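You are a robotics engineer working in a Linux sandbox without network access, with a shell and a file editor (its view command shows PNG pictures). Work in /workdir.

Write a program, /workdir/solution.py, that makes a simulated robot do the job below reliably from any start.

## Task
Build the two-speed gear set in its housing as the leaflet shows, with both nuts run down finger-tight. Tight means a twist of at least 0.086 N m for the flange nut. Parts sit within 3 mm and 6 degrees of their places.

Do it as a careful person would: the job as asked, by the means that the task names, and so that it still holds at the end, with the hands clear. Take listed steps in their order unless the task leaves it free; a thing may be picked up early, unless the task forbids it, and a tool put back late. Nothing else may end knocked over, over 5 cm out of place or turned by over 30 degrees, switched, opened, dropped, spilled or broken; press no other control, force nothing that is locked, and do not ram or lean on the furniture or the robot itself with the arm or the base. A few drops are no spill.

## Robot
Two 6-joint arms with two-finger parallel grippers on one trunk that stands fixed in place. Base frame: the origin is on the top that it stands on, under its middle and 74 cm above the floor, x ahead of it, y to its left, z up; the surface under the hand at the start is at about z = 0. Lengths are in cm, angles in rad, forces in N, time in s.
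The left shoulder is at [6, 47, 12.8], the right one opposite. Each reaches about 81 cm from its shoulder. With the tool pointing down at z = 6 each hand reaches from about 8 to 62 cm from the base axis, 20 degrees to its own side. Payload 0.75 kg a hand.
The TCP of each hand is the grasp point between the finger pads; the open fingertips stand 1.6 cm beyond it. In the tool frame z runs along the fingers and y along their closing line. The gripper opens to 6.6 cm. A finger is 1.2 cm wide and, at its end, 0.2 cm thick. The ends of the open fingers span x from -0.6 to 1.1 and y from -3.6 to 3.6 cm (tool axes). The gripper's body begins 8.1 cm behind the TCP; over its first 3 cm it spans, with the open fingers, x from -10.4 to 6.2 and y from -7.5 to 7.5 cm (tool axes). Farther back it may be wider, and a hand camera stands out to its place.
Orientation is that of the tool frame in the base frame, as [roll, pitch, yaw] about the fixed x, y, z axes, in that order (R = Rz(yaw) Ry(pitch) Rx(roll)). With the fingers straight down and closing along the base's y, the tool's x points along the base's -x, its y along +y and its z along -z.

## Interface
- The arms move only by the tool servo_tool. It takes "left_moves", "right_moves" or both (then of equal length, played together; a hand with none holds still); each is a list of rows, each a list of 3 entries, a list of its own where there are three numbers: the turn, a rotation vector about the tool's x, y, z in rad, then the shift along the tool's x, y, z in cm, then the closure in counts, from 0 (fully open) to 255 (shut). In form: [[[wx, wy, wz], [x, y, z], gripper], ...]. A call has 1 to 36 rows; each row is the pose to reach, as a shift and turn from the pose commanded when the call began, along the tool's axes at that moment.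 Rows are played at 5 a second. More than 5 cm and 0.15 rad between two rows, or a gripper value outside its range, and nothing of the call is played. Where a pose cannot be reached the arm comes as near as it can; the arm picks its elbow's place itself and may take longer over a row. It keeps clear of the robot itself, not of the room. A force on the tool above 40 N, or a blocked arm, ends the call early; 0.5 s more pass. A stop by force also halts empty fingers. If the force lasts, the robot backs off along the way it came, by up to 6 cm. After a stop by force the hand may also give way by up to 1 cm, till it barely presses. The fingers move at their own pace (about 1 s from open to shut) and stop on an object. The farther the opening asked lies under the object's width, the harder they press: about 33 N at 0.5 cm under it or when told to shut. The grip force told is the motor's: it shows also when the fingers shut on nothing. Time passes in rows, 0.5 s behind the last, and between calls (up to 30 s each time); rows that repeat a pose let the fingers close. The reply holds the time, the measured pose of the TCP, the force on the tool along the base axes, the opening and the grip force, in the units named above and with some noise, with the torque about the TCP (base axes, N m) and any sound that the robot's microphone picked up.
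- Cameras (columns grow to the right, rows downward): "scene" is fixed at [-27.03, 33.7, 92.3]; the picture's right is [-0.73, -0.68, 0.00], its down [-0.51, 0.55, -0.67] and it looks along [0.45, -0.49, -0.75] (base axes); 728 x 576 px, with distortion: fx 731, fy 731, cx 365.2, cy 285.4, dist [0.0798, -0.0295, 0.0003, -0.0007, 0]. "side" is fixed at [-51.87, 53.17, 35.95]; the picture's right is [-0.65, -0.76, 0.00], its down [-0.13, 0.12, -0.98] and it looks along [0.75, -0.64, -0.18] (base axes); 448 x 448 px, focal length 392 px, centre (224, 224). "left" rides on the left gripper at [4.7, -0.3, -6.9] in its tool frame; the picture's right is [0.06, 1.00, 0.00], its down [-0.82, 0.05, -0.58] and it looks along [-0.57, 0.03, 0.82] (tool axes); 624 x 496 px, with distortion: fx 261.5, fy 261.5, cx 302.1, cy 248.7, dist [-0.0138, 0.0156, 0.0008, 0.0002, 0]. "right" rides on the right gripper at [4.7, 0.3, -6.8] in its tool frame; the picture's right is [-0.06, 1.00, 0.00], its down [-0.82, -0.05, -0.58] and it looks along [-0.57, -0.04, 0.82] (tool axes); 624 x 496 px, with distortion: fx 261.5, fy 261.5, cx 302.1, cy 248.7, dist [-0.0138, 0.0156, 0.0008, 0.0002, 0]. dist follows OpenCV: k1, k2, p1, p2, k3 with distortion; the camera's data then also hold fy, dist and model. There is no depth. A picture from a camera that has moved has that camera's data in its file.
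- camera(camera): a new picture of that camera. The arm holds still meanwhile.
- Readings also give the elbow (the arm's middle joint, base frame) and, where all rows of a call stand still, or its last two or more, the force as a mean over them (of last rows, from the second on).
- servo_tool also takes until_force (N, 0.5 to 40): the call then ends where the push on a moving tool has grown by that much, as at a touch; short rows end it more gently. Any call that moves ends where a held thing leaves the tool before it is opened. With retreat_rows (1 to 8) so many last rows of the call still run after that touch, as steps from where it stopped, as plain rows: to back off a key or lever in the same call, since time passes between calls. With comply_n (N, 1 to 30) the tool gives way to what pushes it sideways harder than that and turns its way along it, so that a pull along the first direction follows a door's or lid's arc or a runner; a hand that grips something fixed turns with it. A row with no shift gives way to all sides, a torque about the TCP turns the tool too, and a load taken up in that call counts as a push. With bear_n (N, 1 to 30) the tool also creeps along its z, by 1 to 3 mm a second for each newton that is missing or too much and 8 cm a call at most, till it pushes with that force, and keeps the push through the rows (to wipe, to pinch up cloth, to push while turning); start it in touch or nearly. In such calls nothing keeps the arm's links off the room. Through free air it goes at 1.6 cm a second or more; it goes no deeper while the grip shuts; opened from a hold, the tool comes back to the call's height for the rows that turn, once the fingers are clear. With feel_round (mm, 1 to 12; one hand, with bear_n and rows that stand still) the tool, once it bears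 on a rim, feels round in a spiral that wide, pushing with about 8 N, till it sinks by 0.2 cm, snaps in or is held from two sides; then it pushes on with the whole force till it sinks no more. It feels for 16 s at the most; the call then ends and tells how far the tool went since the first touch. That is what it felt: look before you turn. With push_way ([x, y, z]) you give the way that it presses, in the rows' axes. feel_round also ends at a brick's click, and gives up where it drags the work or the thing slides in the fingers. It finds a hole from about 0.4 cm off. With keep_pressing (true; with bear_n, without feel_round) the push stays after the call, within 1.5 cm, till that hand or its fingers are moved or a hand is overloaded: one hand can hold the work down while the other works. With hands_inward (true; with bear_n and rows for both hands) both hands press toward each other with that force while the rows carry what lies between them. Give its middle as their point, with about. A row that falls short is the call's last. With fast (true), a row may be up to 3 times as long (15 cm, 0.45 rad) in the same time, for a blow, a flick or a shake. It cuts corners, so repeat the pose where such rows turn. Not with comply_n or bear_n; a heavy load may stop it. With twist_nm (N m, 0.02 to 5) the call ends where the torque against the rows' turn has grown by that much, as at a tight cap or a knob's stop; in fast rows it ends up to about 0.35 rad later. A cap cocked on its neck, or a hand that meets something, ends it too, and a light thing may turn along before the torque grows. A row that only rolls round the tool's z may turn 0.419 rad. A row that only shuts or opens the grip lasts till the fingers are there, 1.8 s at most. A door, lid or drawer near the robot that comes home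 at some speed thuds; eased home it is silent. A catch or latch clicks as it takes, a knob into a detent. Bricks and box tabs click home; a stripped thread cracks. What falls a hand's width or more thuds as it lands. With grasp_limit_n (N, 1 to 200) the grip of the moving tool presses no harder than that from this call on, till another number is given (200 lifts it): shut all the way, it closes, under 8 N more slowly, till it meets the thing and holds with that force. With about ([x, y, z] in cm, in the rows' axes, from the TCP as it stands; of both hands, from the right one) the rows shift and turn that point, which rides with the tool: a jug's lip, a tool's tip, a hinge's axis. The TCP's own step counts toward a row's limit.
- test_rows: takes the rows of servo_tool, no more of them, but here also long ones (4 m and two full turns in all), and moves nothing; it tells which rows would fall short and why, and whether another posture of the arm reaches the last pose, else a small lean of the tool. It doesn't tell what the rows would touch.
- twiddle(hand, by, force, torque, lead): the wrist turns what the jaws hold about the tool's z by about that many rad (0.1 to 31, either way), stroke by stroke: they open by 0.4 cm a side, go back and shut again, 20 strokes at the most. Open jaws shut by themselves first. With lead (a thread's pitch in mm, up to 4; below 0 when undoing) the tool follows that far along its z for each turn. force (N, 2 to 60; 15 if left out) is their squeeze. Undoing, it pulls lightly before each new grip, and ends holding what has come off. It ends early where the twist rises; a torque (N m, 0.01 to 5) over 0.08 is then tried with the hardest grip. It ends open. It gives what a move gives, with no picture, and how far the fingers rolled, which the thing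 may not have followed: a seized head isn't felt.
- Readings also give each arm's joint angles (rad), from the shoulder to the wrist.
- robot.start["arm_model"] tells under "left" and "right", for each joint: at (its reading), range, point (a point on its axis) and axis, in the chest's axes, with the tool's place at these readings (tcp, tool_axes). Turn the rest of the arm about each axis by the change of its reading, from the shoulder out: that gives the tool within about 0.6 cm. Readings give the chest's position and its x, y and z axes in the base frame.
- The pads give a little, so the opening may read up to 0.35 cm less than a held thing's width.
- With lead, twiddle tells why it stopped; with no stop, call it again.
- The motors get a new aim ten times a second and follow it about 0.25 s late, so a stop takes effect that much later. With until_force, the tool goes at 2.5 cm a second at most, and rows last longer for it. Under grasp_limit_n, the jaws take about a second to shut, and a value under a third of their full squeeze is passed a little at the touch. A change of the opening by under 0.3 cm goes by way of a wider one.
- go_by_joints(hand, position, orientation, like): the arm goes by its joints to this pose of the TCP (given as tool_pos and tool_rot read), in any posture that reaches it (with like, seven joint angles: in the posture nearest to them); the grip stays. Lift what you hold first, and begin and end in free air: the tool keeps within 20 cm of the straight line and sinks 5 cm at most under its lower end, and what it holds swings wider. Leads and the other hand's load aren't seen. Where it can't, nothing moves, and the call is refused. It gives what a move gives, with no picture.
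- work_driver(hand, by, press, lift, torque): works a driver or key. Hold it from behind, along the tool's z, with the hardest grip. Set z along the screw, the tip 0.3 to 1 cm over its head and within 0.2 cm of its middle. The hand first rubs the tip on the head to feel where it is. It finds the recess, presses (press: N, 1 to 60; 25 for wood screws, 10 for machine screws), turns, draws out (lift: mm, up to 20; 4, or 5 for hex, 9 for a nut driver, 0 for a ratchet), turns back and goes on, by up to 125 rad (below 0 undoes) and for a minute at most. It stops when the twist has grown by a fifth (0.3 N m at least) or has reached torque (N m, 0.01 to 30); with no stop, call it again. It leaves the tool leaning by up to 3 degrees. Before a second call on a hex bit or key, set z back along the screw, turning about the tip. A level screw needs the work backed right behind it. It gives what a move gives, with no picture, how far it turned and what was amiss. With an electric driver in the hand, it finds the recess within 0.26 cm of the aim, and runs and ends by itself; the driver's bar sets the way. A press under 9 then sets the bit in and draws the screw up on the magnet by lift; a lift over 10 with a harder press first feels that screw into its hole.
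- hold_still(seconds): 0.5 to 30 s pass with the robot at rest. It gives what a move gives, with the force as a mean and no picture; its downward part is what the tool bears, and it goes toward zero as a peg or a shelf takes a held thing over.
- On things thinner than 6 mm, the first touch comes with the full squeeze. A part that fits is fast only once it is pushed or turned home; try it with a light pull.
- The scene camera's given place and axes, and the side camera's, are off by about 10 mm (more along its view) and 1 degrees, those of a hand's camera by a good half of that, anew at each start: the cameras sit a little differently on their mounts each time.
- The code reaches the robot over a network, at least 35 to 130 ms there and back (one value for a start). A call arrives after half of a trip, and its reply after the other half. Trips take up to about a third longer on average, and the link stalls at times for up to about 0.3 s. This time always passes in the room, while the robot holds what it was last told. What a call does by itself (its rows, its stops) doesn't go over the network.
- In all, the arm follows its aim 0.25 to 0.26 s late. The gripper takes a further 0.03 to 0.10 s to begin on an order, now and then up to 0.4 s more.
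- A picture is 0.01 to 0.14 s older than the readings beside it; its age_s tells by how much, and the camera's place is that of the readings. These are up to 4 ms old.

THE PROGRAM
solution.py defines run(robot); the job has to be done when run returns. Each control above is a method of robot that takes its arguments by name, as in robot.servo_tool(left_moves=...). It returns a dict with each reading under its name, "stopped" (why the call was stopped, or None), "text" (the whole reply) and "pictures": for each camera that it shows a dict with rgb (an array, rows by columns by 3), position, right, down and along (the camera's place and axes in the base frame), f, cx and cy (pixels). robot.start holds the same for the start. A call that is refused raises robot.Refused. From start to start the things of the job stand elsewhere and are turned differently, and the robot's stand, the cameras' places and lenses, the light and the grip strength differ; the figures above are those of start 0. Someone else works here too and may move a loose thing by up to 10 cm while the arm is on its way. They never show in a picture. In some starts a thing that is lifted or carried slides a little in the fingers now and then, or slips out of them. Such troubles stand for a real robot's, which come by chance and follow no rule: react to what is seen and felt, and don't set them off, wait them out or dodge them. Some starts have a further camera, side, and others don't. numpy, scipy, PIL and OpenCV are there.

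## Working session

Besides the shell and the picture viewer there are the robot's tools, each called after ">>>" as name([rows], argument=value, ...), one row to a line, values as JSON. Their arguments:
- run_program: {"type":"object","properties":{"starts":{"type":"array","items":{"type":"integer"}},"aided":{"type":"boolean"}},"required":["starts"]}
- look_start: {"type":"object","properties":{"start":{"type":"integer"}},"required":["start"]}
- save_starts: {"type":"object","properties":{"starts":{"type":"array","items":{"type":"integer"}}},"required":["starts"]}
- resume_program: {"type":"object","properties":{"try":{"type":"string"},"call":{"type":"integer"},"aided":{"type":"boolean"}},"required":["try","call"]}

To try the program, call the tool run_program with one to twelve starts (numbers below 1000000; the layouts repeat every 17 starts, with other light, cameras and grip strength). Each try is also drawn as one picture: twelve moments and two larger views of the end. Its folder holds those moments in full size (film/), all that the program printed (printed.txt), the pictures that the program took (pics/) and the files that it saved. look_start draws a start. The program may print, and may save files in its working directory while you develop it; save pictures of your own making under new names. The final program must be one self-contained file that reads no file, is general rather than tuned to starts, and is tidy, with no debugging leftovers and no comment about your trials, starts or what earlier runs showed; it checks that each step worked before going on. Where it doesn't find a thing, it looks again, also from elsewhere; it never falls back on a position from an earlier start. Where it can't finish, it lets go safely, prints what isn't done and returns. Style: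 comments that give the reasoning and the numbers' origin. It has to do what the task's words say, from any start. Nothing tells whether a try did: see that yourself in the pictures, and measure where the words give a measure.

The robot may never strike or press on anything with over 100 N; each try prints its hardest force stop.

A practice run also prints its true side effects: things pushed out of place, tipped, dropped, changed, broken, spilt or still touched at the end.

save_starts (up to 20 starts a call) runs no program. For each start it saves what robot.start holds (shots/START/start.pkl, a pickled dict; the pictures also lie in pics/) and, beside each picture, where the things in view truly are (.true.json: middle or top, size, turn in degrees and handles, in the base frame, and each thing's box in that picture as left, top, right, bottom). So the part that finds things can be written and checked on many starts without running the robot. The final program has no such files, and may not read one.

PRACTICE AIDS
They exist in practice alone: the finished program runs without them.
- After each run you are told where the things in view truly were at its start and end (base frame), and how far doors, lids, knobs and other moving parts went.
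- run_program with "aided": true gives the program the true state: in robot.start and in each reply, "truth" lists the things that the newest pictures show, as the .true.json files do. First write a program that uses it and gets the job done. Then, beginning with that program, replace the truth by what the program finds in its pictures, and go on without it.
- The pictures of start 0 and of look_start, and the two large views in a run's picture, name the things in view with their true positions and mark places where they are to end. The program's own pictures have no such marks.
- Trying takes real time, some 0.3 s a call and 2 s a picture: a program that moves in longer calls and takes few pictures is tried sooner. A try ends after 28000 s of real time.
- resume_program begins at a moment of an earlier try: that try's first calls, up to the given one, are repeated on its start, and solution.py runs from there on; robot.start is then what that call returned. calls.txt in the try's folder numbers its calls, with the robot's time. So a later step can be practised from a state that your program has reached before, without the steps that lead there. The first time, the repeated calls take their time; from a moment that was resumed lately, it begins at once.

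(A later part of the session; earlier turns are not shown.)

```bash
cd /workdir && cat src/f_bench.py
```

```text
# ---------------------------------------------------------------------------
# The bench: where things are, and how a hand gets about between them
# ---------------------------------------------------------------------------

ON_TABLE = (PLATE, RACK, FORK, LARGE_DRIVE, LARGE_DRIVEN, SMALL_DRIVE, SMALL_DRIVEN, BEARING,
            SLEEVE, COLLAR, NUT)
COUNTS = {BEARING: 4, NUT: 2}
# A fallen part as two pictures show it: what speaks for it at all, and how well its edges fit.
Clue = namedtuple("Clue", "evidence edges pose")
# As far as the two hands reach.
TABLE = np.array(list(itertools.product(range(2, 63, 4), range(-54, 55, 4), [1.0])))


def hand_pose(point, heading, pitch=0.0):
    """The tool at a point, its camera looking along heading, its fingers raised by pitch."""
    return shift(*point) @ about(Z, heading) @ about(Y, -pitch) @ DOWN


def ground_tints(view, shape, pose, gap):
    """The colours of the ground just outside a shape."""
    corners = carry(pose, shape.corners).astype(np.float32)
    points, ways = along(cv2.convexHull(corners[:, :2].copy())[:, 0], 60)
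    points = np.insert(points + gap * ways[:, ::-1] * [1, -1], 2, corners[:, 2].min(), 1)
    return view.tints(points[~shape.hides(carry(inv(pose), points), (inv(pose) @ view.pose)[:3, 3])])


def bareness(view, shape, pose, table_tint):
    """How much of the ground round a shape has the table's hue."""
    _, red, blue = (ground_tints(view, shape, pose, 0.1 + 0.15 * shape.radius) - table_tint).T
    return np.mean((abs(red + blue) < 0.07) & (abs(red - blue) < 0.18))


def contrast(view, shape, pose):
    """From 0 to 1, how well the marked hue fills a part's outline and ends there."""
    inside = carry(pose, shape.patch if shape is BEARING else np.vstack([slab.inside for slab in shape.slabs]))
    hull = cv2.convexHull(np.float32(view.pixels(carry(pose, shape.corners))))[:, 0]
    points, ways = along(hull, 60)
    gap = 0.25 * view.focal[0] / norm(view.pose[:3, 3] - pose[:3, 3])
    within, around = (np.nan_to_num(sample(view.marked, pixels[None]), nan=0.4).mean()
                      for pixels in (view.pixels(inside), points + gap * ways[:, ::-1] * [1, -1]))
    return within * (1 - around) ** 2


def from_above(shape, rest):
    """The edges that a part lying that way shows from above, as a flat shape; and its pose in it."""
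    if tilt_of(rest) == 0:
        return shape, rest
    rest = shift(*-carry(rest, shape.corners).mean(0)[:2]) @ rest
    points, ways = shape.edges(carry(inv(rest), 50 * UP))
    points = carry(rest, points)
    flat = Shape(face=points[:, 2].mean())
    flat.edge(np.insert(points[:, :2], 2, flat.face, 1), ways @ rest[:3, :3].T)
    return flat, rest


def middle_of(shape, pose):
    return carry(pose, (shape.corners.min(0) + shape.corners.max(0)) / 2)


def settled(shape, pose):
    """The nearest pose in which the part rests on the table, if there is one close by."""
    rolls = about(Z, shape.headings * (shape.fold != 1))
    ups = np.vstack([(rest @ rolls)[:, 2, :3] for rest in shape.rests]) @ pose[:3, :3].T
    middle = shift(*middle_of(shape, pose))
    flat = middle @ turn(np.cross(ups[ups[:, 2].argmax()], UP)) @ inv(middle) @ pose
    gap = carry(flat, shape.corners)[:, 2].min()
    return shift(z=-gap) @ flat if gap < 0.6 and ups[:, 2].max() > 0.9 else pose


def fit_stray(view, shape, pose, reach):
    """A fallen part most likely lies flat; it is let tilt only where that fits clearly better."""
    def hunt(start, spread, tries):
        to_part = restate(inv(shift(*middle_of(shape, start))) @ start)
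        return view.hunt(shape, start, to_part @ spread @ to_part.T + doubt(0, 0, 0, 0.2 * (shape.fold > 1)), tries, reach)

    flat = hunt(settled(shape, pose), doubt(0.4, 0.05, 0.005, 0.15), 8)
    tilted = hunt(pose, doubt(0.4, 0.5, 0.2, 0.15), 16)
    sunk = carry(tilted.pose, shape.corners)[:, 2].min() < -0.35
    return flat if sunk or credit(tilted) < credit(flat) + 0.1 else tilted


def colour_of(view, shape, pose, table_tint=None):
    """A part's colour, judged against the table (best that round it) so that the light cancels."""
    if table_tint is None:
        table_tint = np.median(ground_tints(view, shape, pose, 1.2), 0)
    light, red, blue = np.median(view.tints(carry(pose, shape.patch), (shape, pose)), 0) - table_tint
    if max(red, -blue) > 0.22:
        return "red" if red > -blue else "bronze"
    # Black and grey parts stay bluish even where they glare.
    return "bright" if light - 3 * blue > -0.35 else "dark"


class Bench:
    def __init__(self, robot):
        self.robot = robot
        self.arms = [Arm(robot, side) for side in SHOULDERS]
        self.housing = Thing(HOUSING, np.eye(4))
        self.posts = [Thing(POST, np.eye(4))] + [Thing(ARM_FOOT, shift(*at[:2]))
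                                                 for at in SHOULDERS.values()]
        self.loose, self.built = [], []
        self.working = self.lost_at = None

    @property
    def things(self):
        return [self.housing] + self.built + self.loose

    @property
    def bins(self):
        """From this x on, bins 8 cm high may stand along the back of the table."""
        return self.housing.pose[0, 3] + 26

    # -- getting about --

    def room(self, points, but=None, floor=0.0):
        """The least distance of each set of points from all that rises above floor."""
        nearest = np.full(points.shape[:-2], 5.0)
        for thing in self.things + self.posts:
            reach = norm(points[..., :2] - thing.pose[:2, 3], axis=-1).min()
            if thing is not but and reach < thing.shape.radius + 5:
                local = carry(inv(thing.pose), points)
                for slab in thing.shape.slabs:
                    if thing.pose[2, 3] + slab.high[2] > floor:
                        nearest = np.minimum(nearest, slab.distance(local).min(-1))
        return nearest

    def travel(self, arm, goal, rest=1):
        """Up, across and down, high enough for the hand and its load to pass everything."""
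        self.working = arm
        for other in self.arms:
            if other is not arm and abs(other.tool[1, 3]) < 40:
                self.fly(other, self.parking(other))
        self.fly(arm, goal, rest)

    def parking(self, arm):
        x, y, _ = SHOULDERS[arm.side]
        return hand_pose((x + 22, 0.92 * y, 18), 0.0)

    def fly(self, arm, goal, rest=0):
        arm.slack = np.eye(4)
        points, pivot = hand_points(max(arm.width, arm.opening)), [0, 0, TIP_Z]
        if arm.held:
            load = carry(arm.hold, arm.held.shape.corners[::3])
            points, pivot = np.vstack([points, load]), arm.hold[:3, 3]
        start = arm.tool
        # Round the camera post or the leaflet, the way leads through the arm's own side.
        direct = arm.line(start, goal, 5.0)
        middle = direct[len(direct) // 2]
        routes = [[start, goal]] + [[start, shift(*(x, y * SHOULDERS[arm.side][1]) - middle[:2, 3]) @ middle, goal]
                                    for x, y in ((26, 0.5), (34, 0.8))]
        lowest = 10 if max(start[0, 3], goal[0, 3]) > self.bins - 11 else 4
        ways = []
        for stops, height in itertools.product(routes, range(lowest, 20, 2)):
            tops = [shift(z=max(height - carry(pose, pivot)[2], 0)) @ pose for pose in stops]
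            tops = [arm.leaned(pose, carry(pose, pivot)) for pose in tops]
            across = [pose for a, b in zip(tops, tops[1:]) for pose in arm.line(a, b, 1.5)]
            ways.append((self.room(carry(np.array(across), points)).min(), tops))
            if ways[-1][0] > 1.4:
                break
        room, tops = max(ways, key=lambda way: way[0])
        dbg("fly", arm.side, goal[:3, 3], "room", room, "z", tops[0][2, 3], len(tops))
        stops = [a for a, b in zip(tops + [goal], [start] + tops) if not np.allclose(a, b)]
        if stops and not arm.move(*stops, rest=rest):
            raise Trouble(f"the {arm.side} arm was stopped on its way")

    def viewpoint(self, arm, point, distance, spin=0.0, lean=0.0, pitch=0.0, slope=0.13):
        """A pose from which the point shows at that slope to the tool's z; the fingertips are at 0.5."""
        outward = point - SHOULDERS[arm.side]
        pose = (shift(*point) @ about(Z, np.arctan2(outward[1], outward[0])) @ about(Y, -lean)
                @ hand_pose((0, 0, 0), spin, pitch)
                @ shift(slope * distance - arm.mount[0, 3], 0, -distance - arm.mount[2, 3]))
        return arm.leaned(pose, point)

    # -- the housing, and the arms' errors measured against it --

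    def overviews(self):
        """Pictures of the whole table: the scene camera's, then one from each raised hand."""
        yield View(self.robot.camera(camera="scene")["pictures"]["scene"])
        for arm in self.arms:
            arm.move(hand_pose((18, SHOULDERS[arm.side][1] / 3, 26), 0.0), rest=2)
            view = arm.look()
            arm.move(self.parking(arm))
            yield view

    def spot_housing(self):
        """Find the housing roughly; gives the picture, and the housing's pose in its camera."""
        for view in self.overviews():
            places = Plan(view, (30, 0), 36, HOUSING.face, 0.25).find(HOUSING, 3)
            fits = [view.fit(HOUSING, pose @ about(Z, yaw), doubt(1, 1, 0.03, 0.05), (6, 4, 3, 2, 1.5))
                    for _, pose in places for yaw in (0, PI)]
            best = max(fits, key=credit)
            # Laid over it the wrong way round, the shape still finds two thirds of its edges.
            if best.share > 0.72:
                self.housing.pose = on_table(best.pose)
                return view, inv(view.pose) @ best.pose
        raise Trouble("the housing is nowhere to be seen")

    def spot_leaflet(self, views):
        """The leaflet stands behind the work and faces the robot; the hands must keep off it."""
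        for view in views:
            fit = view.hunt(LEAFLET, shift(51), np.diag(np.square([5, 14, 0.3, 0.01, 0.03, 0.12])), 60, 60)
            dbg("leaflet", fit.share, fit.count, fit.pose[:3, 3], yaw_of(fit.pose))
            if fit.share > 0.87 and fit.count > 70:
                self.posts.append(Thing(LEAFLET_BULK, on_table(fit.pose)))
                return

    def solve(self, arms, housing_doubt=1e-4):
        """Fit the arms' trims, and the housing's place, to all sightings."""
        def housing(v):
            return self.housing.pose @ step([v[0], v[1], 0, 0, 0, v[2] / 50])

        def errors(v):
            trims = zip(arms, v[3:].reshape(len(arms), -1))
            return np.concatenate([arm.misfit(trim, housing(v)) for arm, trim in trims]
                                  + [v[:3] / housing_doubt])

        now = np.concatenate([np.zeros(3)] + [arm.trim for arm in arms])
        best = least_squares(errors, now, method="lm", ftol=1e-4).x
        self.housing.pose = housing(best)
        for arm, trim in zip(arms, best[3:].reshape(len(arms), -1)):
            arm.trim = trim

    def calibrate(self):
        """Each hand looks at the housing in five postures; the pictures serve the search too."""
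        for arm in self.arms:
            arm.move(self.parking(arm))
        overview, seen = self.spot_housing()
        taken = []
        for arm in self.arms:
            for way in 2 * [(30, 0, 0.5), (25, 1.3, 0.1, 0.3), (23, 2.5, 0.3), (22, 0.3), (25, -1.3, 0.1, 0.3)]:
                self.travel(arm, self.viewpoint(arm, carry(self.housing.pose, DECK * UP), *way), 2)
                view = arm.look([self.housing])
                taken.append((arm, arm.joints, view))
                spread = arm.spread(self.housing.pose, np.full(6, 0.025)) + doubt(1, 1, 0.01, 0.02)
                view.things = []
                fit = view.hunt(HOUSING, self.housing.pose, spread / (1 + len(arm.sightings)) ** 2, 40, 40)
                if fit.share > 0.7:
                    arm.note(view, fit)
                    self.solve(self.arms, 1.5)
                if len(arm.sightings) == 5:
                    break
            if len(arm.sightings) < 3:
                raise Trouble(f"the {arm.side} hand's camera does not make out the housing")
        for arm, joints, view in taken:
            view.pose, view.things = arm.true_tool(joints, arm.trim) @ arm.mount, self.things
            arm.view = view
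        for arm in self.arms:
            arm.table_tint = np.nanmedian(np.vstack([ground_tints(view, HOUSING, self.housing.pose, 2.5)
                                                     for own, _, view in taken if own is arm]), 0)
        overview.pose = self.housing.pose @ inv(seen)
        self.spot_leaflet([overview] + [view for _, _, view in taken])
        for arm, _, view in taken:
            self.scan(arm, view)

    def sight(self, arm, learn=False):
        """A picture near the housing; the housing in it tells where the hand truly is."""
        view = arm.look(self.things)
        fingers_only = view.free.copy()
        if arm.held:
            for slab in arm.held.shape.slabs:
                view.cover(carry(arm.tool @ arm.hold, slab.corners))
        fit = view.fit(HOUSING, self.housing.pose, arm.spread(self.housing.pose))
        if fit.share < 0.6:
            fit = view.hunt(HOUSING, self.housing.pose, 9 * arm.spread(self.housing.pose), 4, 16)
        view.free = fingers_only
        dbg("  sight", fit.share, fit.count, between(arm.tool, self.housing.pose @ inv(fit.pose) @ arm.tool) * [10, 10, 10, 1e3, 1e3, 1e3])
        if fit.share >= 0.6:
            if learn:
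                arm.note(view, fit)
                self.solve([arm])
            view.pose = self.housing.pose @ inv(fit.pose) @ view.pose
            arm.slack = inv(arm.tool) @ view.pose @ inv(arm.mount)
        return view

    # -- finding parts --

    def missing(self, shapes=ON_TABLE):
        known = [thing.shape for thing in self.things]
        return [shape for shape in shapes if known.count(shape) < COUNTS.get(shape, 1)]

    def candidates(self, arm, view, shape, plan):
        """Places in a plan that have the shape's edges and colour, and bare table all round."""
        def looks_right(pose):
            return (bareness(view, shape, pose, arm.table_tint) > 0.7
                    and colour_of(view, shape, pose) == shape.colour)

        for merit, pose in plan.find(shape, 8 if shape.radius < 3 else 3):
            if merit > 0.2 and norm(view.pose[:3, 3] - pose[:3, 3]) < 45 and looks_right(pose):
                fit = view.fit(shape, pose, doubt(0.5, 0.2, 0.01, 0.2), (4, 3, 2, 1.5))
                if shape in (SMALL_DRIVE, LARGE_DRIVE):  # any tooth fits; the bore must decide
                    turned = fit.pose @ about(Z, shape.headings[:len(shape.headings) // 6])
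                    fit = max((view.fit(shape, pose, doubt(0.05, 0.05, 0.005, 0.01), (2, 1.5))
                               for pose in turned), key=credit)
                whole = len(shape.edges((inv(fit.pose) @ view.pose)[:3, 3])[0])
                least = 0.55 if shape in GEARS else 0.72
                if fit.count > 0.7 * whole and fit.share > least and looks_right(fit.pose):
                    yield fit

    def scan(self, arm, view):
        """Enter the missing things that a picture shows on the table."""
        ray = view.pose[:3, :3] @ [0, -0.35, 1]
        middle, plans = view.pose[:3, 3] - ray * view.pose[2, 3] / ray[2], {}
        for shape in self.missing():
            key = shape.face, 0.125 if shape.radius < 3 else 0.25
            if key not in plans:
                plans[key] = Plan(view, middle, 25, *key)
            for fit in self.candidates(arm, view, shape, plans[key]):
                if shape in self.missing() and self.room(fit.pose[None, :3, 3]) > 0.5:
                    dbg("found", shape.name, fit.pose[:3, 3], fit.share)
                    self.loose.append(Thing(shape, fit.pose))

    def could_lie(self, shape, pose, slack):
        """A part lies inside nothing, and rests on the table or on something known."""
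        corners = carry(pose, shape.corners[::3])
        gaps = self.room(corners[:, None])
        return (min(corners[:, 2].min(), np.percentile(gaps, 20)) > -slack
                and min(corners[:, 2].min(), gaps.min()) < slack)

    def evidence(self, view, shape, fit):
        """From 0 to 1, what speaks for a fallen part: its edges, and its hue against the ground."""
        by_hue = credit(fit) ** 0.5 * contrast(view, shape, fit.pose)
        # Hue fails on ground of the same colour, and on upright steel, which mirrors the table.
        by_edges = 2 * (credit(fit) - 0.38) * (tilt_of(fit.pose) < 0.1 and shape is not NUT)
        return self.could_lie(shape, fit.pose, 0.55) * max(by_hue, by_edges)

    def strays(self, view, shape, middle, reach):
        """Fits of a fallen part, however it lies and whatever it lies on; the likeliest first."""
        fits = []
        for rest in shape.rests:
            flat, rest = from_above(shape, rest)
            # It may lie on the table, on something flat, the rack, the deck or the plate, or ring a shaft.
            grounds = (0, 1, RACK.height, DECK) + (PLATE_TOP,) * (shape in (BEARING, NUT))
            for ground in grounds + (4, 6, 8) * (flat is shape and shape not in RODS):
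                plan = Plan(view, middle, reach, ground + flat.face, 0.125)
                quarters = [0] if flat is shape else range(4)
                for (merit, place), quarter in itertools.product(plan.find(flat, 2 + int(reach / 2)), quarters):
                    pose = place @ about(Z, quarter * PI / 2) @ rest
                    if (merit > 0.15 and self.could_lie(shape, pose, 0.9)
                            and (flat is shape and merit > 0.25 or contrast(view, shape, pose) > 0.25)):
                        fits.append(fit_stray(view, shape, pose, 6))
        return sorted(fits, key=lambda fit: -self.evidence(view, shape, fit))

    def follow_up(self, arm, view, shape, checked):
        """Look at the likeliest stray in a picture from another side, and note how it holds up."""
        view.single_out(shape, arm.table_tint)
        view.wipe_known(shape)
        fits = [fit for fit in self.strays(view, shape, arm.tool[:3, 3], 18)
                if sum(apart(fit.pose, clue.pose) < 2.5 for clue in checked) < 2]
        dbg("  strays", [(round(float(self.evidence(view, shape, fit)), 2), fit.pose[:3, 3], round(float(tilt_of(fit.pose)), 2)) for fit in fits[:2]], truth_near(np.eye(4), 200, shape.name))
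        if not fits or self.evidence(view, shape, fits[0]) < 0.25:
            return
        middle = middle_of(shape, fits[0].pose)
        looks = list(self.close_looks(middle, 16))
        if not looks:
            return
        other, pose = max(looks, key=lambda look: apart(look[1] @ look[0].mount, view.pose))
        self.travel(other, pose)
        closer = other.look(self.things)
        closer.single_out(shape, other.table_tint)
        closer.wipe_known(shape)
        rivals = [fit for fit in fits if norm(middle_of(shape, fit.pose) - middle) < 2.5][:4]
        clues = []
        for rival in rivals + self.strays(closer, shape, middle, max(shape.radius, shape.height / 2) + 2)[:4]:
            second = fit_stray(closer, shape, rival.pose, 12)
            first = view.hunt(shape, second.pose, arm.spread(second.pose), 1, 4)
            evidence = min(self.evidence(view, shape, first), self.evidence(closer, shape, second))
            clues.append(Clue(evidence, credit(first) * credit(second), second.pose))
        checked.append(max(clues, key=lambda clue: clue.evidence * clue.edges))
        dbg("  checked", *checked[-1][:2], checked[-1].pose[:3, 3], checked[-1].pose[:3, 2], truth_off(checked[-1].pose, shape))

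    def close_looks(self, point, distance):
        """Poses from which the nearer hand sees a point from above."""
        arm = self.working if abs(point[1]) < 8 else self.arms[int(point[1] < 0)]
        for spin in 0, 2.6, -1.3, 1.3:
            for farther in 0, 4, 8:
                pose = self.viewpoint(arm, point, distance + farther, spin, 0.1, slope=0.33)
                if arm.margin(pose) > 0 and self.room(carry(pose, hand_points(FULL_OPEN))) > 1:
                    yield arm, pose
                    break

    def wide_looks(self, point, spread):
        """Poses that cover the table; each shows the most of what is still unseen near point."""
        likely = np.exp(-norm(TABLE[:, :2] - point, axis=1) / spread)
        lookouts = []
        for arm, x, y, heading in itertools.product(self.arms, (16, 27, 38), (0.3, 0.6, 0.9),
                                                    (0, -1.5, 1.5, 3.1)):
            pose = hand_pose((x, y * SHOULDERS[arm.side][1], 23), heading, 0.25)
            if arm.margin(pose) > 0 and self.room(carry(pose, hand_points(FULL_OPEN))) > 2:
                arm.view.pose = pose @ arm.mount
                covered = norm(TABLE - arm.view.pose[:3, 3], axis=1) < 42
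                for corner in itertools.product((-2, 2), (-2, 2), [0]):
                    covered &= arm.view.shows(TABLE + corner)
                lookouts.append((arm, pose, covered))

        def worth(lookout):
            arm, pose, covered = lookout
            effort = 4 + abs(arm.joints_for(pose) - arm.joints).max() + 6 * (arm is not self.working)
            return likely @ covered / effort

        for _ in range(24):
            lookouts.sort(key=worth)
            arm, pose, covered = lookouts.pop()
            likely[covered] *= 0.15
            yield arm, pose

    def search(self, shapes):
        """Look over the table, first where something went missing, till the shapes are found."""
        looks, checked = self.wide_looks((28, 0), 60), []
        if self.lost_at is not None:
            looks = itertools.chain(self.close_looks(np.r_[self.lost_at, 0], 22),
                                    self.wide_looks(self.lost_at, 15))
        for count in itertools.count():
            if not self.missing(shapes):
                return
            arm, pose = next(looks, (None, None))
            if not arm:
                raise Trouble("not found: " + ", ".join(shape.name for shape in self.missing(shapes)))
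            arm.opening = FULL_OPEN
            self.travel(arm, pose)
            view = arm.look(self.things)
            self.scan(arm, view)
            if self.lost_at is not None and self.missing(shapes):
                self.follow_up(arm, view, shapes[0], checked)
                # The longer nothing better turns up, the less it takes to convince.
                clues = [clue for clue in checked if clue.evidence > max(0.46 - 0.015 * count, 0.28)]
                if clues:
                    best = max(clues, key=lambda clue: clue.evidence * clue.edges)
                    self.loose.append(Thing(shapes[0], best.pose, stray=True))
```

```bash
cd /workdir && sed -n 1,300p src/g_job.py
```

```text
# ---------------------------------------------------------------------------
# The job
# ---------------------------------------------------------------------------

# at: the axis in the housing; top: the height at which the part's foot first meets something;
# seat: the height at which its foot ends.
Step = namedtuple("Step", "shape at top seat")
STEPS = [
    Step(BEARING, INPUT, DECK, 1.9),
    Step(BEARING, OUTPUT, DECK, 1.9),
    Step(INPUT_SHAFT, INPUT, 2.9, 2.0),
    Step(OUTPUT_SHAFT, OUTPUT, 2.9, 2.0),
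    Step(SMALL_DRIVE, INPUT, SHAFT_TOP, 3.5),
    Step(LARGE_DRIVEN, OUTPUT, SHAFT_TOP, 3.5),
    Step(SLEEVE, INPUT, SHAFT_TOP, 4.9),
    Step(COLLAR, OUTPUT, SHAFT_TOP, 4.9),
    Step(FORK, RAIL_AT, BOSS_TOP, BOSS_TOP),
    Step(RAIL, RAIL_AT, BOSS_TOP + FORK.height, 3.4),
    Step(LARGE_DRIVE, INPUT, SHAFT_TOP, 6.9),
    Step(SMALL_DRIVEN, OUTPUT, SHAFT_TOP, 6.9),
    Step(PLATE, (0, 0), STUD_TOP, PILLAR_TOP),
    Step(BEARING, INPUT, SHAFT_TOP, 9.0),
    Step(BEARING, OUTPUT, SHAFT_TOP, 9.0),
    Step(NUT, STUDS[0], STUD_TOP, PLATE_TOP),
    Step(NUT, STUDS[1], STUD_TOP, PLATE_TOP),
]
# A stroke on a nut is five of its six flats, as much as the wrist has; the lead is in cm a turn.
STROKE, LEAD = 5 * PI / 3, 0.15

# grasp: the tool in the part's frame; opening: of the fingers as they come down;
# goal: the part's pose at the end.
Move = namedtuple("Move", "cost arm thing grasp opening goal")


def foot_height(shape, pose):
    """The highest point of a part's foot; a degree of tilt is put down to the measuring."""
    foot = shape.corners[shape.corners[:, 2] < 0.15] * [1, 1, 0]
    return max((carry(pose, foot)[:, 2] - 0.02 * norm(foot, axis=1)).max(), pose[2, 3])


def grasps(shape, pitch):
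    """The tool in the part's frame, for each heading."""
    # Slanted fingers grip higher by as much as a corner of their tips dips.
    height = shape.grip_height + min(max(0.64 * pitch, -0.36 * pitch), 0.2)
    # On a lying part the tips reach past its axis, as far as the table lets them, or it pops out.
    past = np.clip(shape.width / 2 - 0.1 - 0.63 * abs(np.cos(pitch)), 0, 0.5) * (pitch > 0.7)
    return (about(Z, shape.headings) @ hand_pose((past, 0, height), 0.0, pitch)
            @ shift(-TIP_X * (shape is not NUT), 0, -TIP_Z))


class Job(Bench):
    def __init__(self, robot):
        super().__init__(robot)
        self.troubles = dict.fromkeys(STEPS, 0)
        self.shunned = []

    def strain(self, arm, tools, thing, opening):
        """How ill each tool pose suits the arm; 100 or more where it cannot be."""
        hand = hand_points(opening)
        points, joints = carry(tools, hand), arm.joints_for(tools)
        margin = np.minimum(arm.margin(tools), arm.margin(shift(z=1.5) @ tools))
        slant = np.arccos(np.clip(-tools[:, 2, 2], -1, 1))
        within = (margin >= 0) & ((points[..., 2] + 0.1 * hand[:, 2]).min(1) > 0)
        cost = (100 * ~within + 3 * np.maximum(0.3 - margin, 0) + 0.04 * joints[:, 5] ** 2
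                + slant + 2 * slant ** 2)
        # Close to the trunk, an arm that reaches over to the other side brushes the camera post.
        cost += 4 * ((tools[:, 0, 3] < 12) & (tools[:, 1, 3] * SHOULDERS[arm.side][1] < 0))
        for pose in self.shunned:
            cost += (norm(tools[:, :2, 3] - pose[:2, 3], axis=1) < 3) & (tools[:, :3, 0] @ pose[:3, 0] > 0.9)
        if within.any():
            points = points[within]
            room = self.room(points, thing, points[..., 2].min() + 0.3)
            in_bins = np.minimum(points[..., 0] - self.bins, 8.5 - points[..., 2])[:, hand[:, 2] < -6]
            cost[within] += 100 * (room < 0.05) + 0.4 / np.maximum(room, 0.05) + 2 * in_bins.max(1, initial=0)
        return cost

    def best_move(self, thing, goal, top, any_yaw=False):
        """The arm and the grasp that best suit both the part's place and its goal."""
        shape, moves = thing.shape, []
        count = len(shape.headings)
        turns = np.arange(count) - np.arange(count)[:, None]
        barred = (turns * shape.fold % count != 0) & (not any_yaw)
        pitches = [0, 0.15, -0.15, 0.3, -0.3, 0.45, -0.45, 0.6]
        if max(tilt_of(thing.pose), tilt_of(goal)) > 0.6:
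            pitches += [0.78, 0.92, 1.05, PI / 2, 2.5]
        if shape is NUT and top == STUD_TOP:  # the wrist turns it: from straight above, by its flats
            pitches, barred[1::2] = [0], True
        for pitch, arm in itertools.product(pitches, self.arms):
            if tilt_of(goal) < 0.1 and any(move.cost < abs(pitch) + 2 * pitch ** 2 + 0.2 for move in moves):
                break
            grips = grasps(shape, pitch)
            for gap, handicap in (1.6, 0), (0.7, 2):
                opening = min(shape.width + gap, FULL_OPEN)
                pick = handicap + self.strain(arm, thing.pose @ grips, thing, opening)
                if pick.min() < 100:
                    break
            place = self.strain(arm, goal @ grips, thing, shape.width + 0.5)
            place += 100 * (arm.margin(shift(z=top + 0.5 - goal[2, 3]) @ goal @ grips) < 0)
            cost = pick[:, None] + place + 1000 * barred
            i, j = np.unravel_index(cost.argmin(), cost.shape)
            moves.append(Move(cost[i, j], arm, thing, grips[i], opening,
                              goal @ about(Z, turns[i, j] * 2 * PI / count)))
        return min(moves, key=lambda move: move.cost)

    def sort_rack(self):
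        """Tell which of the rack's three holes holds which shaft, and which the rail."""
        rack = next(thing for thing in self.loose if thing.shape is RACK)
        arm = self.arms[int(rack.pose[1, 3] < 0)]
        heading = wrap(yaw_of(rack.pose), PI)
        point = carry(rack.pose, 4 * UP)
        arm.opening = FULL_OPEN
        self.travel(arm, arm.leaned(hand_pose(point, heading, 0.45) @ shift(-2, 0, -13), point))
        view = arm.look(self.things)
        rack.pose = view.hunt(RACK, rack.pose, doubt(0.5, 0.2, 0.01, 0.03), 3, 16).pose
        holes = [rack.pose @ shift(y=y) for y in (-5, 0, 5)]
        holes.sort(key=lambda hole: np.median(view.tints(carry(hole, np.outer(np.linspace(3, 7, 20), UP)))[:, 0]))
        holes[1:] = sorted(holes[1:], key=lambda hole: view.fit(
            RAIL, hole @ shift(z=0.4), doubt(0.03, 0.03, 0.01, 0.01)).share - view.fit(
            OUTPUT_SHAFT, hole @ shift(z=0.9), doubt(0.03, 0.03, 0.01, 0.01)).share)
        for shape, hole, foot in zip(RODS, holes, (0.9, 0.9, 0.4)):
            self.loose.append(Thing(shape, hole @ shift(z=foot), rack))

    def examine(self, arm, thing, reach):
        """Measure a loose part from close by, and tell whether it is still there."""
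        view, shape, fits = arm.look(self.things), thing.shape, []
        if thing.rack:
            rack = thing.rack
            fit = view.hunt(RACK, rack.pose, doubt(0.2, 0.2, 0.01, 0.01), 8, 10)
            if fit.share > 0.6:
                for other in [other for other in self.loose if other.rack] + [rack]:
                    other.pose = fit.pose @ inv(rack.pose) @ other.pose
            fits = [view.hunt(shape, thing.pose, doubt(0.1, 0.03, 0.01, 0.3, 0.5), 10, 6)]
        elif reach and shape in ON_TABLE:
            view.things.remove(thing)
            plan = Plan(view, thing.pose[:3, 3], reach + shape.radius, shape.face, 0.125)
            fits = [fit for fit in self.candidates(arm, view, shape, plan)
                    if self.room(fit.pose[None, :3, 3], thing) > 0.5]
            thing.stray &= not fits
        if not fits and thing.stray:
            view.single_out(shape, arm.table_tint)
            fits = [fit_stray(view, shape, thing.pose, 16)]
        elif not fits:  # close to it, or from a slanted hand, a finger may hide half of the part
            fit = view.hunt(shape, thing.pose, doubt(0.35, 0.08, 0.005, 0.04), 3, 20 if reach else 12)
            fits = [fit] * bool(credit(fit) > 0.55 or not reach)
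        dbg("  examine", [(round(float(fit.share), 2), fit.count, between(thing.pose, fit.pose)) for fit in fits])
        if not fits:
            return False
        fit = min(fits, key=lambda fit: apart(fit.pose, thing.pose))
        if fit.share < 0.45 and not (thing.stray and contrast(view, shape, fit.pose) > 0.3):
            return False
        # Of the poses that look alike, keep the one nearest to the old, for the grasp's sake.
        change = yaw_of(inv(thing.pose) @ fit.pose)
        thing.pose = fit.pose @ about(Z, (wrap(change, 2 * PI / shape.fold) if shape.fold else 0) - change)
        return True

    def approach(self, move, tries):
        """Bring the open hand over the part, and tell whether it still lies as the move needs it."""
        arm, thing, planned = move.arm, move.thing, move.thing.pose
        arm.opening = FULL_OPEN
        above = shift(z=4 + 0.5 * thing.shape.radius) @ planned @ move.grasp @ shift(-1)
        self.travel(arm, arm.leaned(above, planned[:3, 3]))
        if not self.examine(arm, thing, 6):
            dbg("GONE")
            self.loose.remove(thing)
            self.lost_at = planned[:2, 3]
            return False
        change = between(planned, thing.pose)
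        return norm(change[:3]) < 1.2 and norm(change[3:]) < 0.15 + 0.05 * tries

    def pick(self, move, task):
        arm, thing, shape = move.arm, move.thing, move.thing.shape
        arm.opening = move.opening
        tool = thing.pose @ move.grasp
        if not arm.move(shift(z=shape.height - shape.grip_height + 0.8) @ tool, tool, pace=2.5, rest=1):
            raise Trouble(f"the hand was stopped on its way down to the {shape.name}")
        if not self.examine(arm, thing, 0):
            raise Trouble(f"the {shape.name} is not between the fingers")
        arm.settle(thing.pose @ move.grasp)
        arm.grip(0)
        arm.hold = inv(arm.tool) @ thing.pose
        dbg("  gripped", arm.width, between(inv(move.grasp), arm.hold) * [10, 10, 10, 1e3, 1e3, 1e3])
        arm.hold[1, 3] -= carry(arm.hold, shape.grip_height * UP)[1]
        self.loose.remove(thing)
        arm.held = thing
        arm.check_hold()
        if not self.threaded(arm, task):
            self.draw_out(arm, task, 2.2)

    def watch(self, arm, learn=False):
        """Measure the hand against the housing, and the held part against the hand."""
        view = self.sight(arm, learn)
        shape = arm.held.shape
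        # Between the pads a part can slide two ways, and swing about the closing line.
        slides = restate(shift(-TIP_X, 0, 0.4 - TIP_Z) @ arm.hold) * [1, 0, 1, 0, 0.6, 0]
        fits = []
        for size, tries, reach in (0.08, 6, 8), (0.4, 40, 24):
            spread = size ** 2 * slides @ slides.T + doubt(0.04, 0.02, 0.01, 0.5 * size, shape.grip_height)
            fits.append(view.hunt(shape, arm.tool @ arm.hold, spread, tries, reach))
            dbg("  held", fits[-1].share, fits[-1].count, between(arm.tool @ arm.hold, fits[-1].pose) * [10, 10, 10, 1e3, 1e3, 1e3], arm.width, truth_off(fits[-1].pose, shape))
            if fits[0].share > 0.72 and tilt_of(inv(arm.tool @ arm.hold) @ fits[0].pose) < 0.03:
                break
        fit = fits[-1] if credit(fits[-1]) > credit(fits[0]) + 0.06 else fits[0]
        if credit(fit) > 0.35 and fit.count >= 40:
            arm.hold = inv(arm.tool) @ fit.pose
        return foot_height(shape, arm.tool @ arm.hold)

    def felt(self, arm, played):
        """After a move with a part in the fingers: the height that its foot has reached."""
        arm.check_hold()
        if not played:
            raise Trouble(f"the {arm.side} arm was stopped with the {arm.held.shape.name}")
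        return (arm.tool @ arm.hold)[2, 3]

    def bring(self, arm, *poses, **how):
        """Move the held part through poses."""
        played = arm.move(*[pose @ inv(arm.hold) for pose in poses], **how)
        dbg("  bring", poses[-1][2, 3], between(poses[-1], arm.tool @ arm.hold) * [10, 10, 10, 1e3, 1e3, 1e3], arm.width)
        return self.felt(arm, played)

    def wiggle(self, arm, pose, twist):
        """Press the held part toward pose, lightly at first, while it circles and turns."""
        part = np.linspace(0, 1, 24)
        ways = 0.28 * np.sin(PI * part ** 0.7) * np.exp(6j * PI * part)
        played = arm.follow([pose @ shift(way.real, way.imag, 0.35 * (1 - t)) @ about(Z, twist * np.sin(2 * PI * t))
                             @ inv(arm.hold) for t, way in zip(part, ways)], touching=True)
        dbg("  wiggle", pose[2, 3], between(pose, arm.tool @ arm.hold) * [10, 10, 10, 1e3, 1e3, 1e3], arm.width)
        return self.felt(arm, played)

    def goal(self, task):
        """A part's pose in the gear set, turned to suit the hexagon or the teeth that it meets."""
        goal = self.housing.pose @ shift(*task.at, task.seat)
        if task.shape in GEARS:
            keyed = [thing for thing in self.built if thing.shape.fold == 6][-1]
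            yaw, teeth = yaw_of(inv(goal) @ keyed.pose), len(task.shape.headings)
            if task.at == OUTPUT:
                yaw = (PI - (SMALL[0] + LARGE[0] - teeth) * yaw) / teeth
            return goal @ about(Z, yaw)
        if task.shape is FORK:
            return goal @ about(Z, np.arctan2(*np.subtract(RAIL_AT, OUTPUT)[::-1]))
        if task.shape is RAIL:
            goal[:2, 3] = (goal[:2, 3] + self.built[-1].pose[:2, 3]) / 2
        return goal

    def release(self, arm, goal):
        """Let go of the part on its seat, and rise."""
        thing, shape = arm.held, arm.held.shape
        pose = goal @ about(Z, yaw_of(inv(goal) @ arm.tool @ arm.hold))
        arm.grip(shape.width + 0.8, push=0.4)
        arm.held, thing.pose, thing.rack = None, pose, None
        self.built.append(thing)
        above = shift(z=shape.height - shape.grip_height + 1.5) @ arm.tool
        if shape is BEARING:
            # It can wedge as it drops the last millimetres, so the fingertips push it home.
            # Aiming 0.7 cm too deep makes about 8 N.
            arm.move(above, pace=1.5)
            arm.grip(2.2)
            push = carry(pose, (shape.face - 0.7) * UP) - carry(above, [TIP_X, 0, TIP_Z])
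            arm.move(shift(*push + 1.2 * UP) @ above, shift(*push) @ above, pace=0.7, touching=True, rest=1)
            dbg("  pressed", between(shift(*push) @ above, arm.tool) * [10, 10, 10, 1e3, 1e3, 1e3])
            arm.move(shift(z=-0.7) @ above, pace=1.5)
            arm.opening = shape.width + 0.8
        arm.move(above, pace=1.5, rest=2)

    def inspect(self, arm):
        """See that the last part is on its seat; if not, it counts as loose or lost again."""
        thing, task = self.built[-1], STEPS[len(self.built) - 1]
        shape, seat = thing.shape, self.goal(task)
        spread = doubt(0.1, 0.2, 0.06 if shape is BEARING else 0.02, 0.3 if shape is INPUT_SHAFT else 0.05)
        for arm, lookout in itertools.chain([(arm, None)], self.close_looks(carry(seat, shape.face * UP), 14)):
            if lookout is not None:
                arm.opening = FULL_OPEN
                self.travel(arm, lookout)
            view = self.sight(arm)
            fit = view.hunt(shape, thing.pose, spread, 10, 6)
            dbg("  seated", fit.share, fit.count, between(seat, fit.pose) * [10, 10, 10, 1e3, 1e3, 1e3], truth_off(fit.pose, shape))
            # A hole has the same edges as the rod that should fill it, so the colour must agree too.
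            if credit(fit) > 0.42 and colour_of(view, shape, fit.pose, arm.table_tint) == shape.colour:
                break
        else:
            self.lost_at = self.built.pop().pose[:2, 3]
            raise Trouble(f"the {shape.name} is not to be seen on its seat")
        dbg("  TRUTH", truth_near(seat, 3, shape.name))
        # A bearing can wedge just short of its seat, and its clear edges allow a closer check.
        allowed = min(0.13 + 0.03 * self.troubles[task], 0.22) if shape is BEARING else 0.5
        if foot_height(shape, fit.pose) > task.seat + allowed or apart(fit.pose, seat) > 0.4:
            thing.pose, thing.stray = fit.pose, True
            self.loose.append(self.built.pop())
            raise Trouble(f"the {shape.name} is not on its seat")
        thing.pose = fit.pose if shape is FORK else seat @ about(Z, yaw_of(inv(seat) @ fit.pose))

    def hover(self, arm, pose):
        """Carry the held part to just over a pose, and measure it there."""
        above = shift(z=1.5) @ pose
        self.travel(arm, arm.leaned(above @ inv(arm.hold), above[:3, 3]))
        arm.check_hold()
        self.watch(arm, learn=True)
        self.bring(arm, shift(z=0.8) @ pose, shift(z=0.3) @ pose, pace=1.0, rest=1)
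        self.watch(arm)

    def insert(self, arm, goal, task):
```

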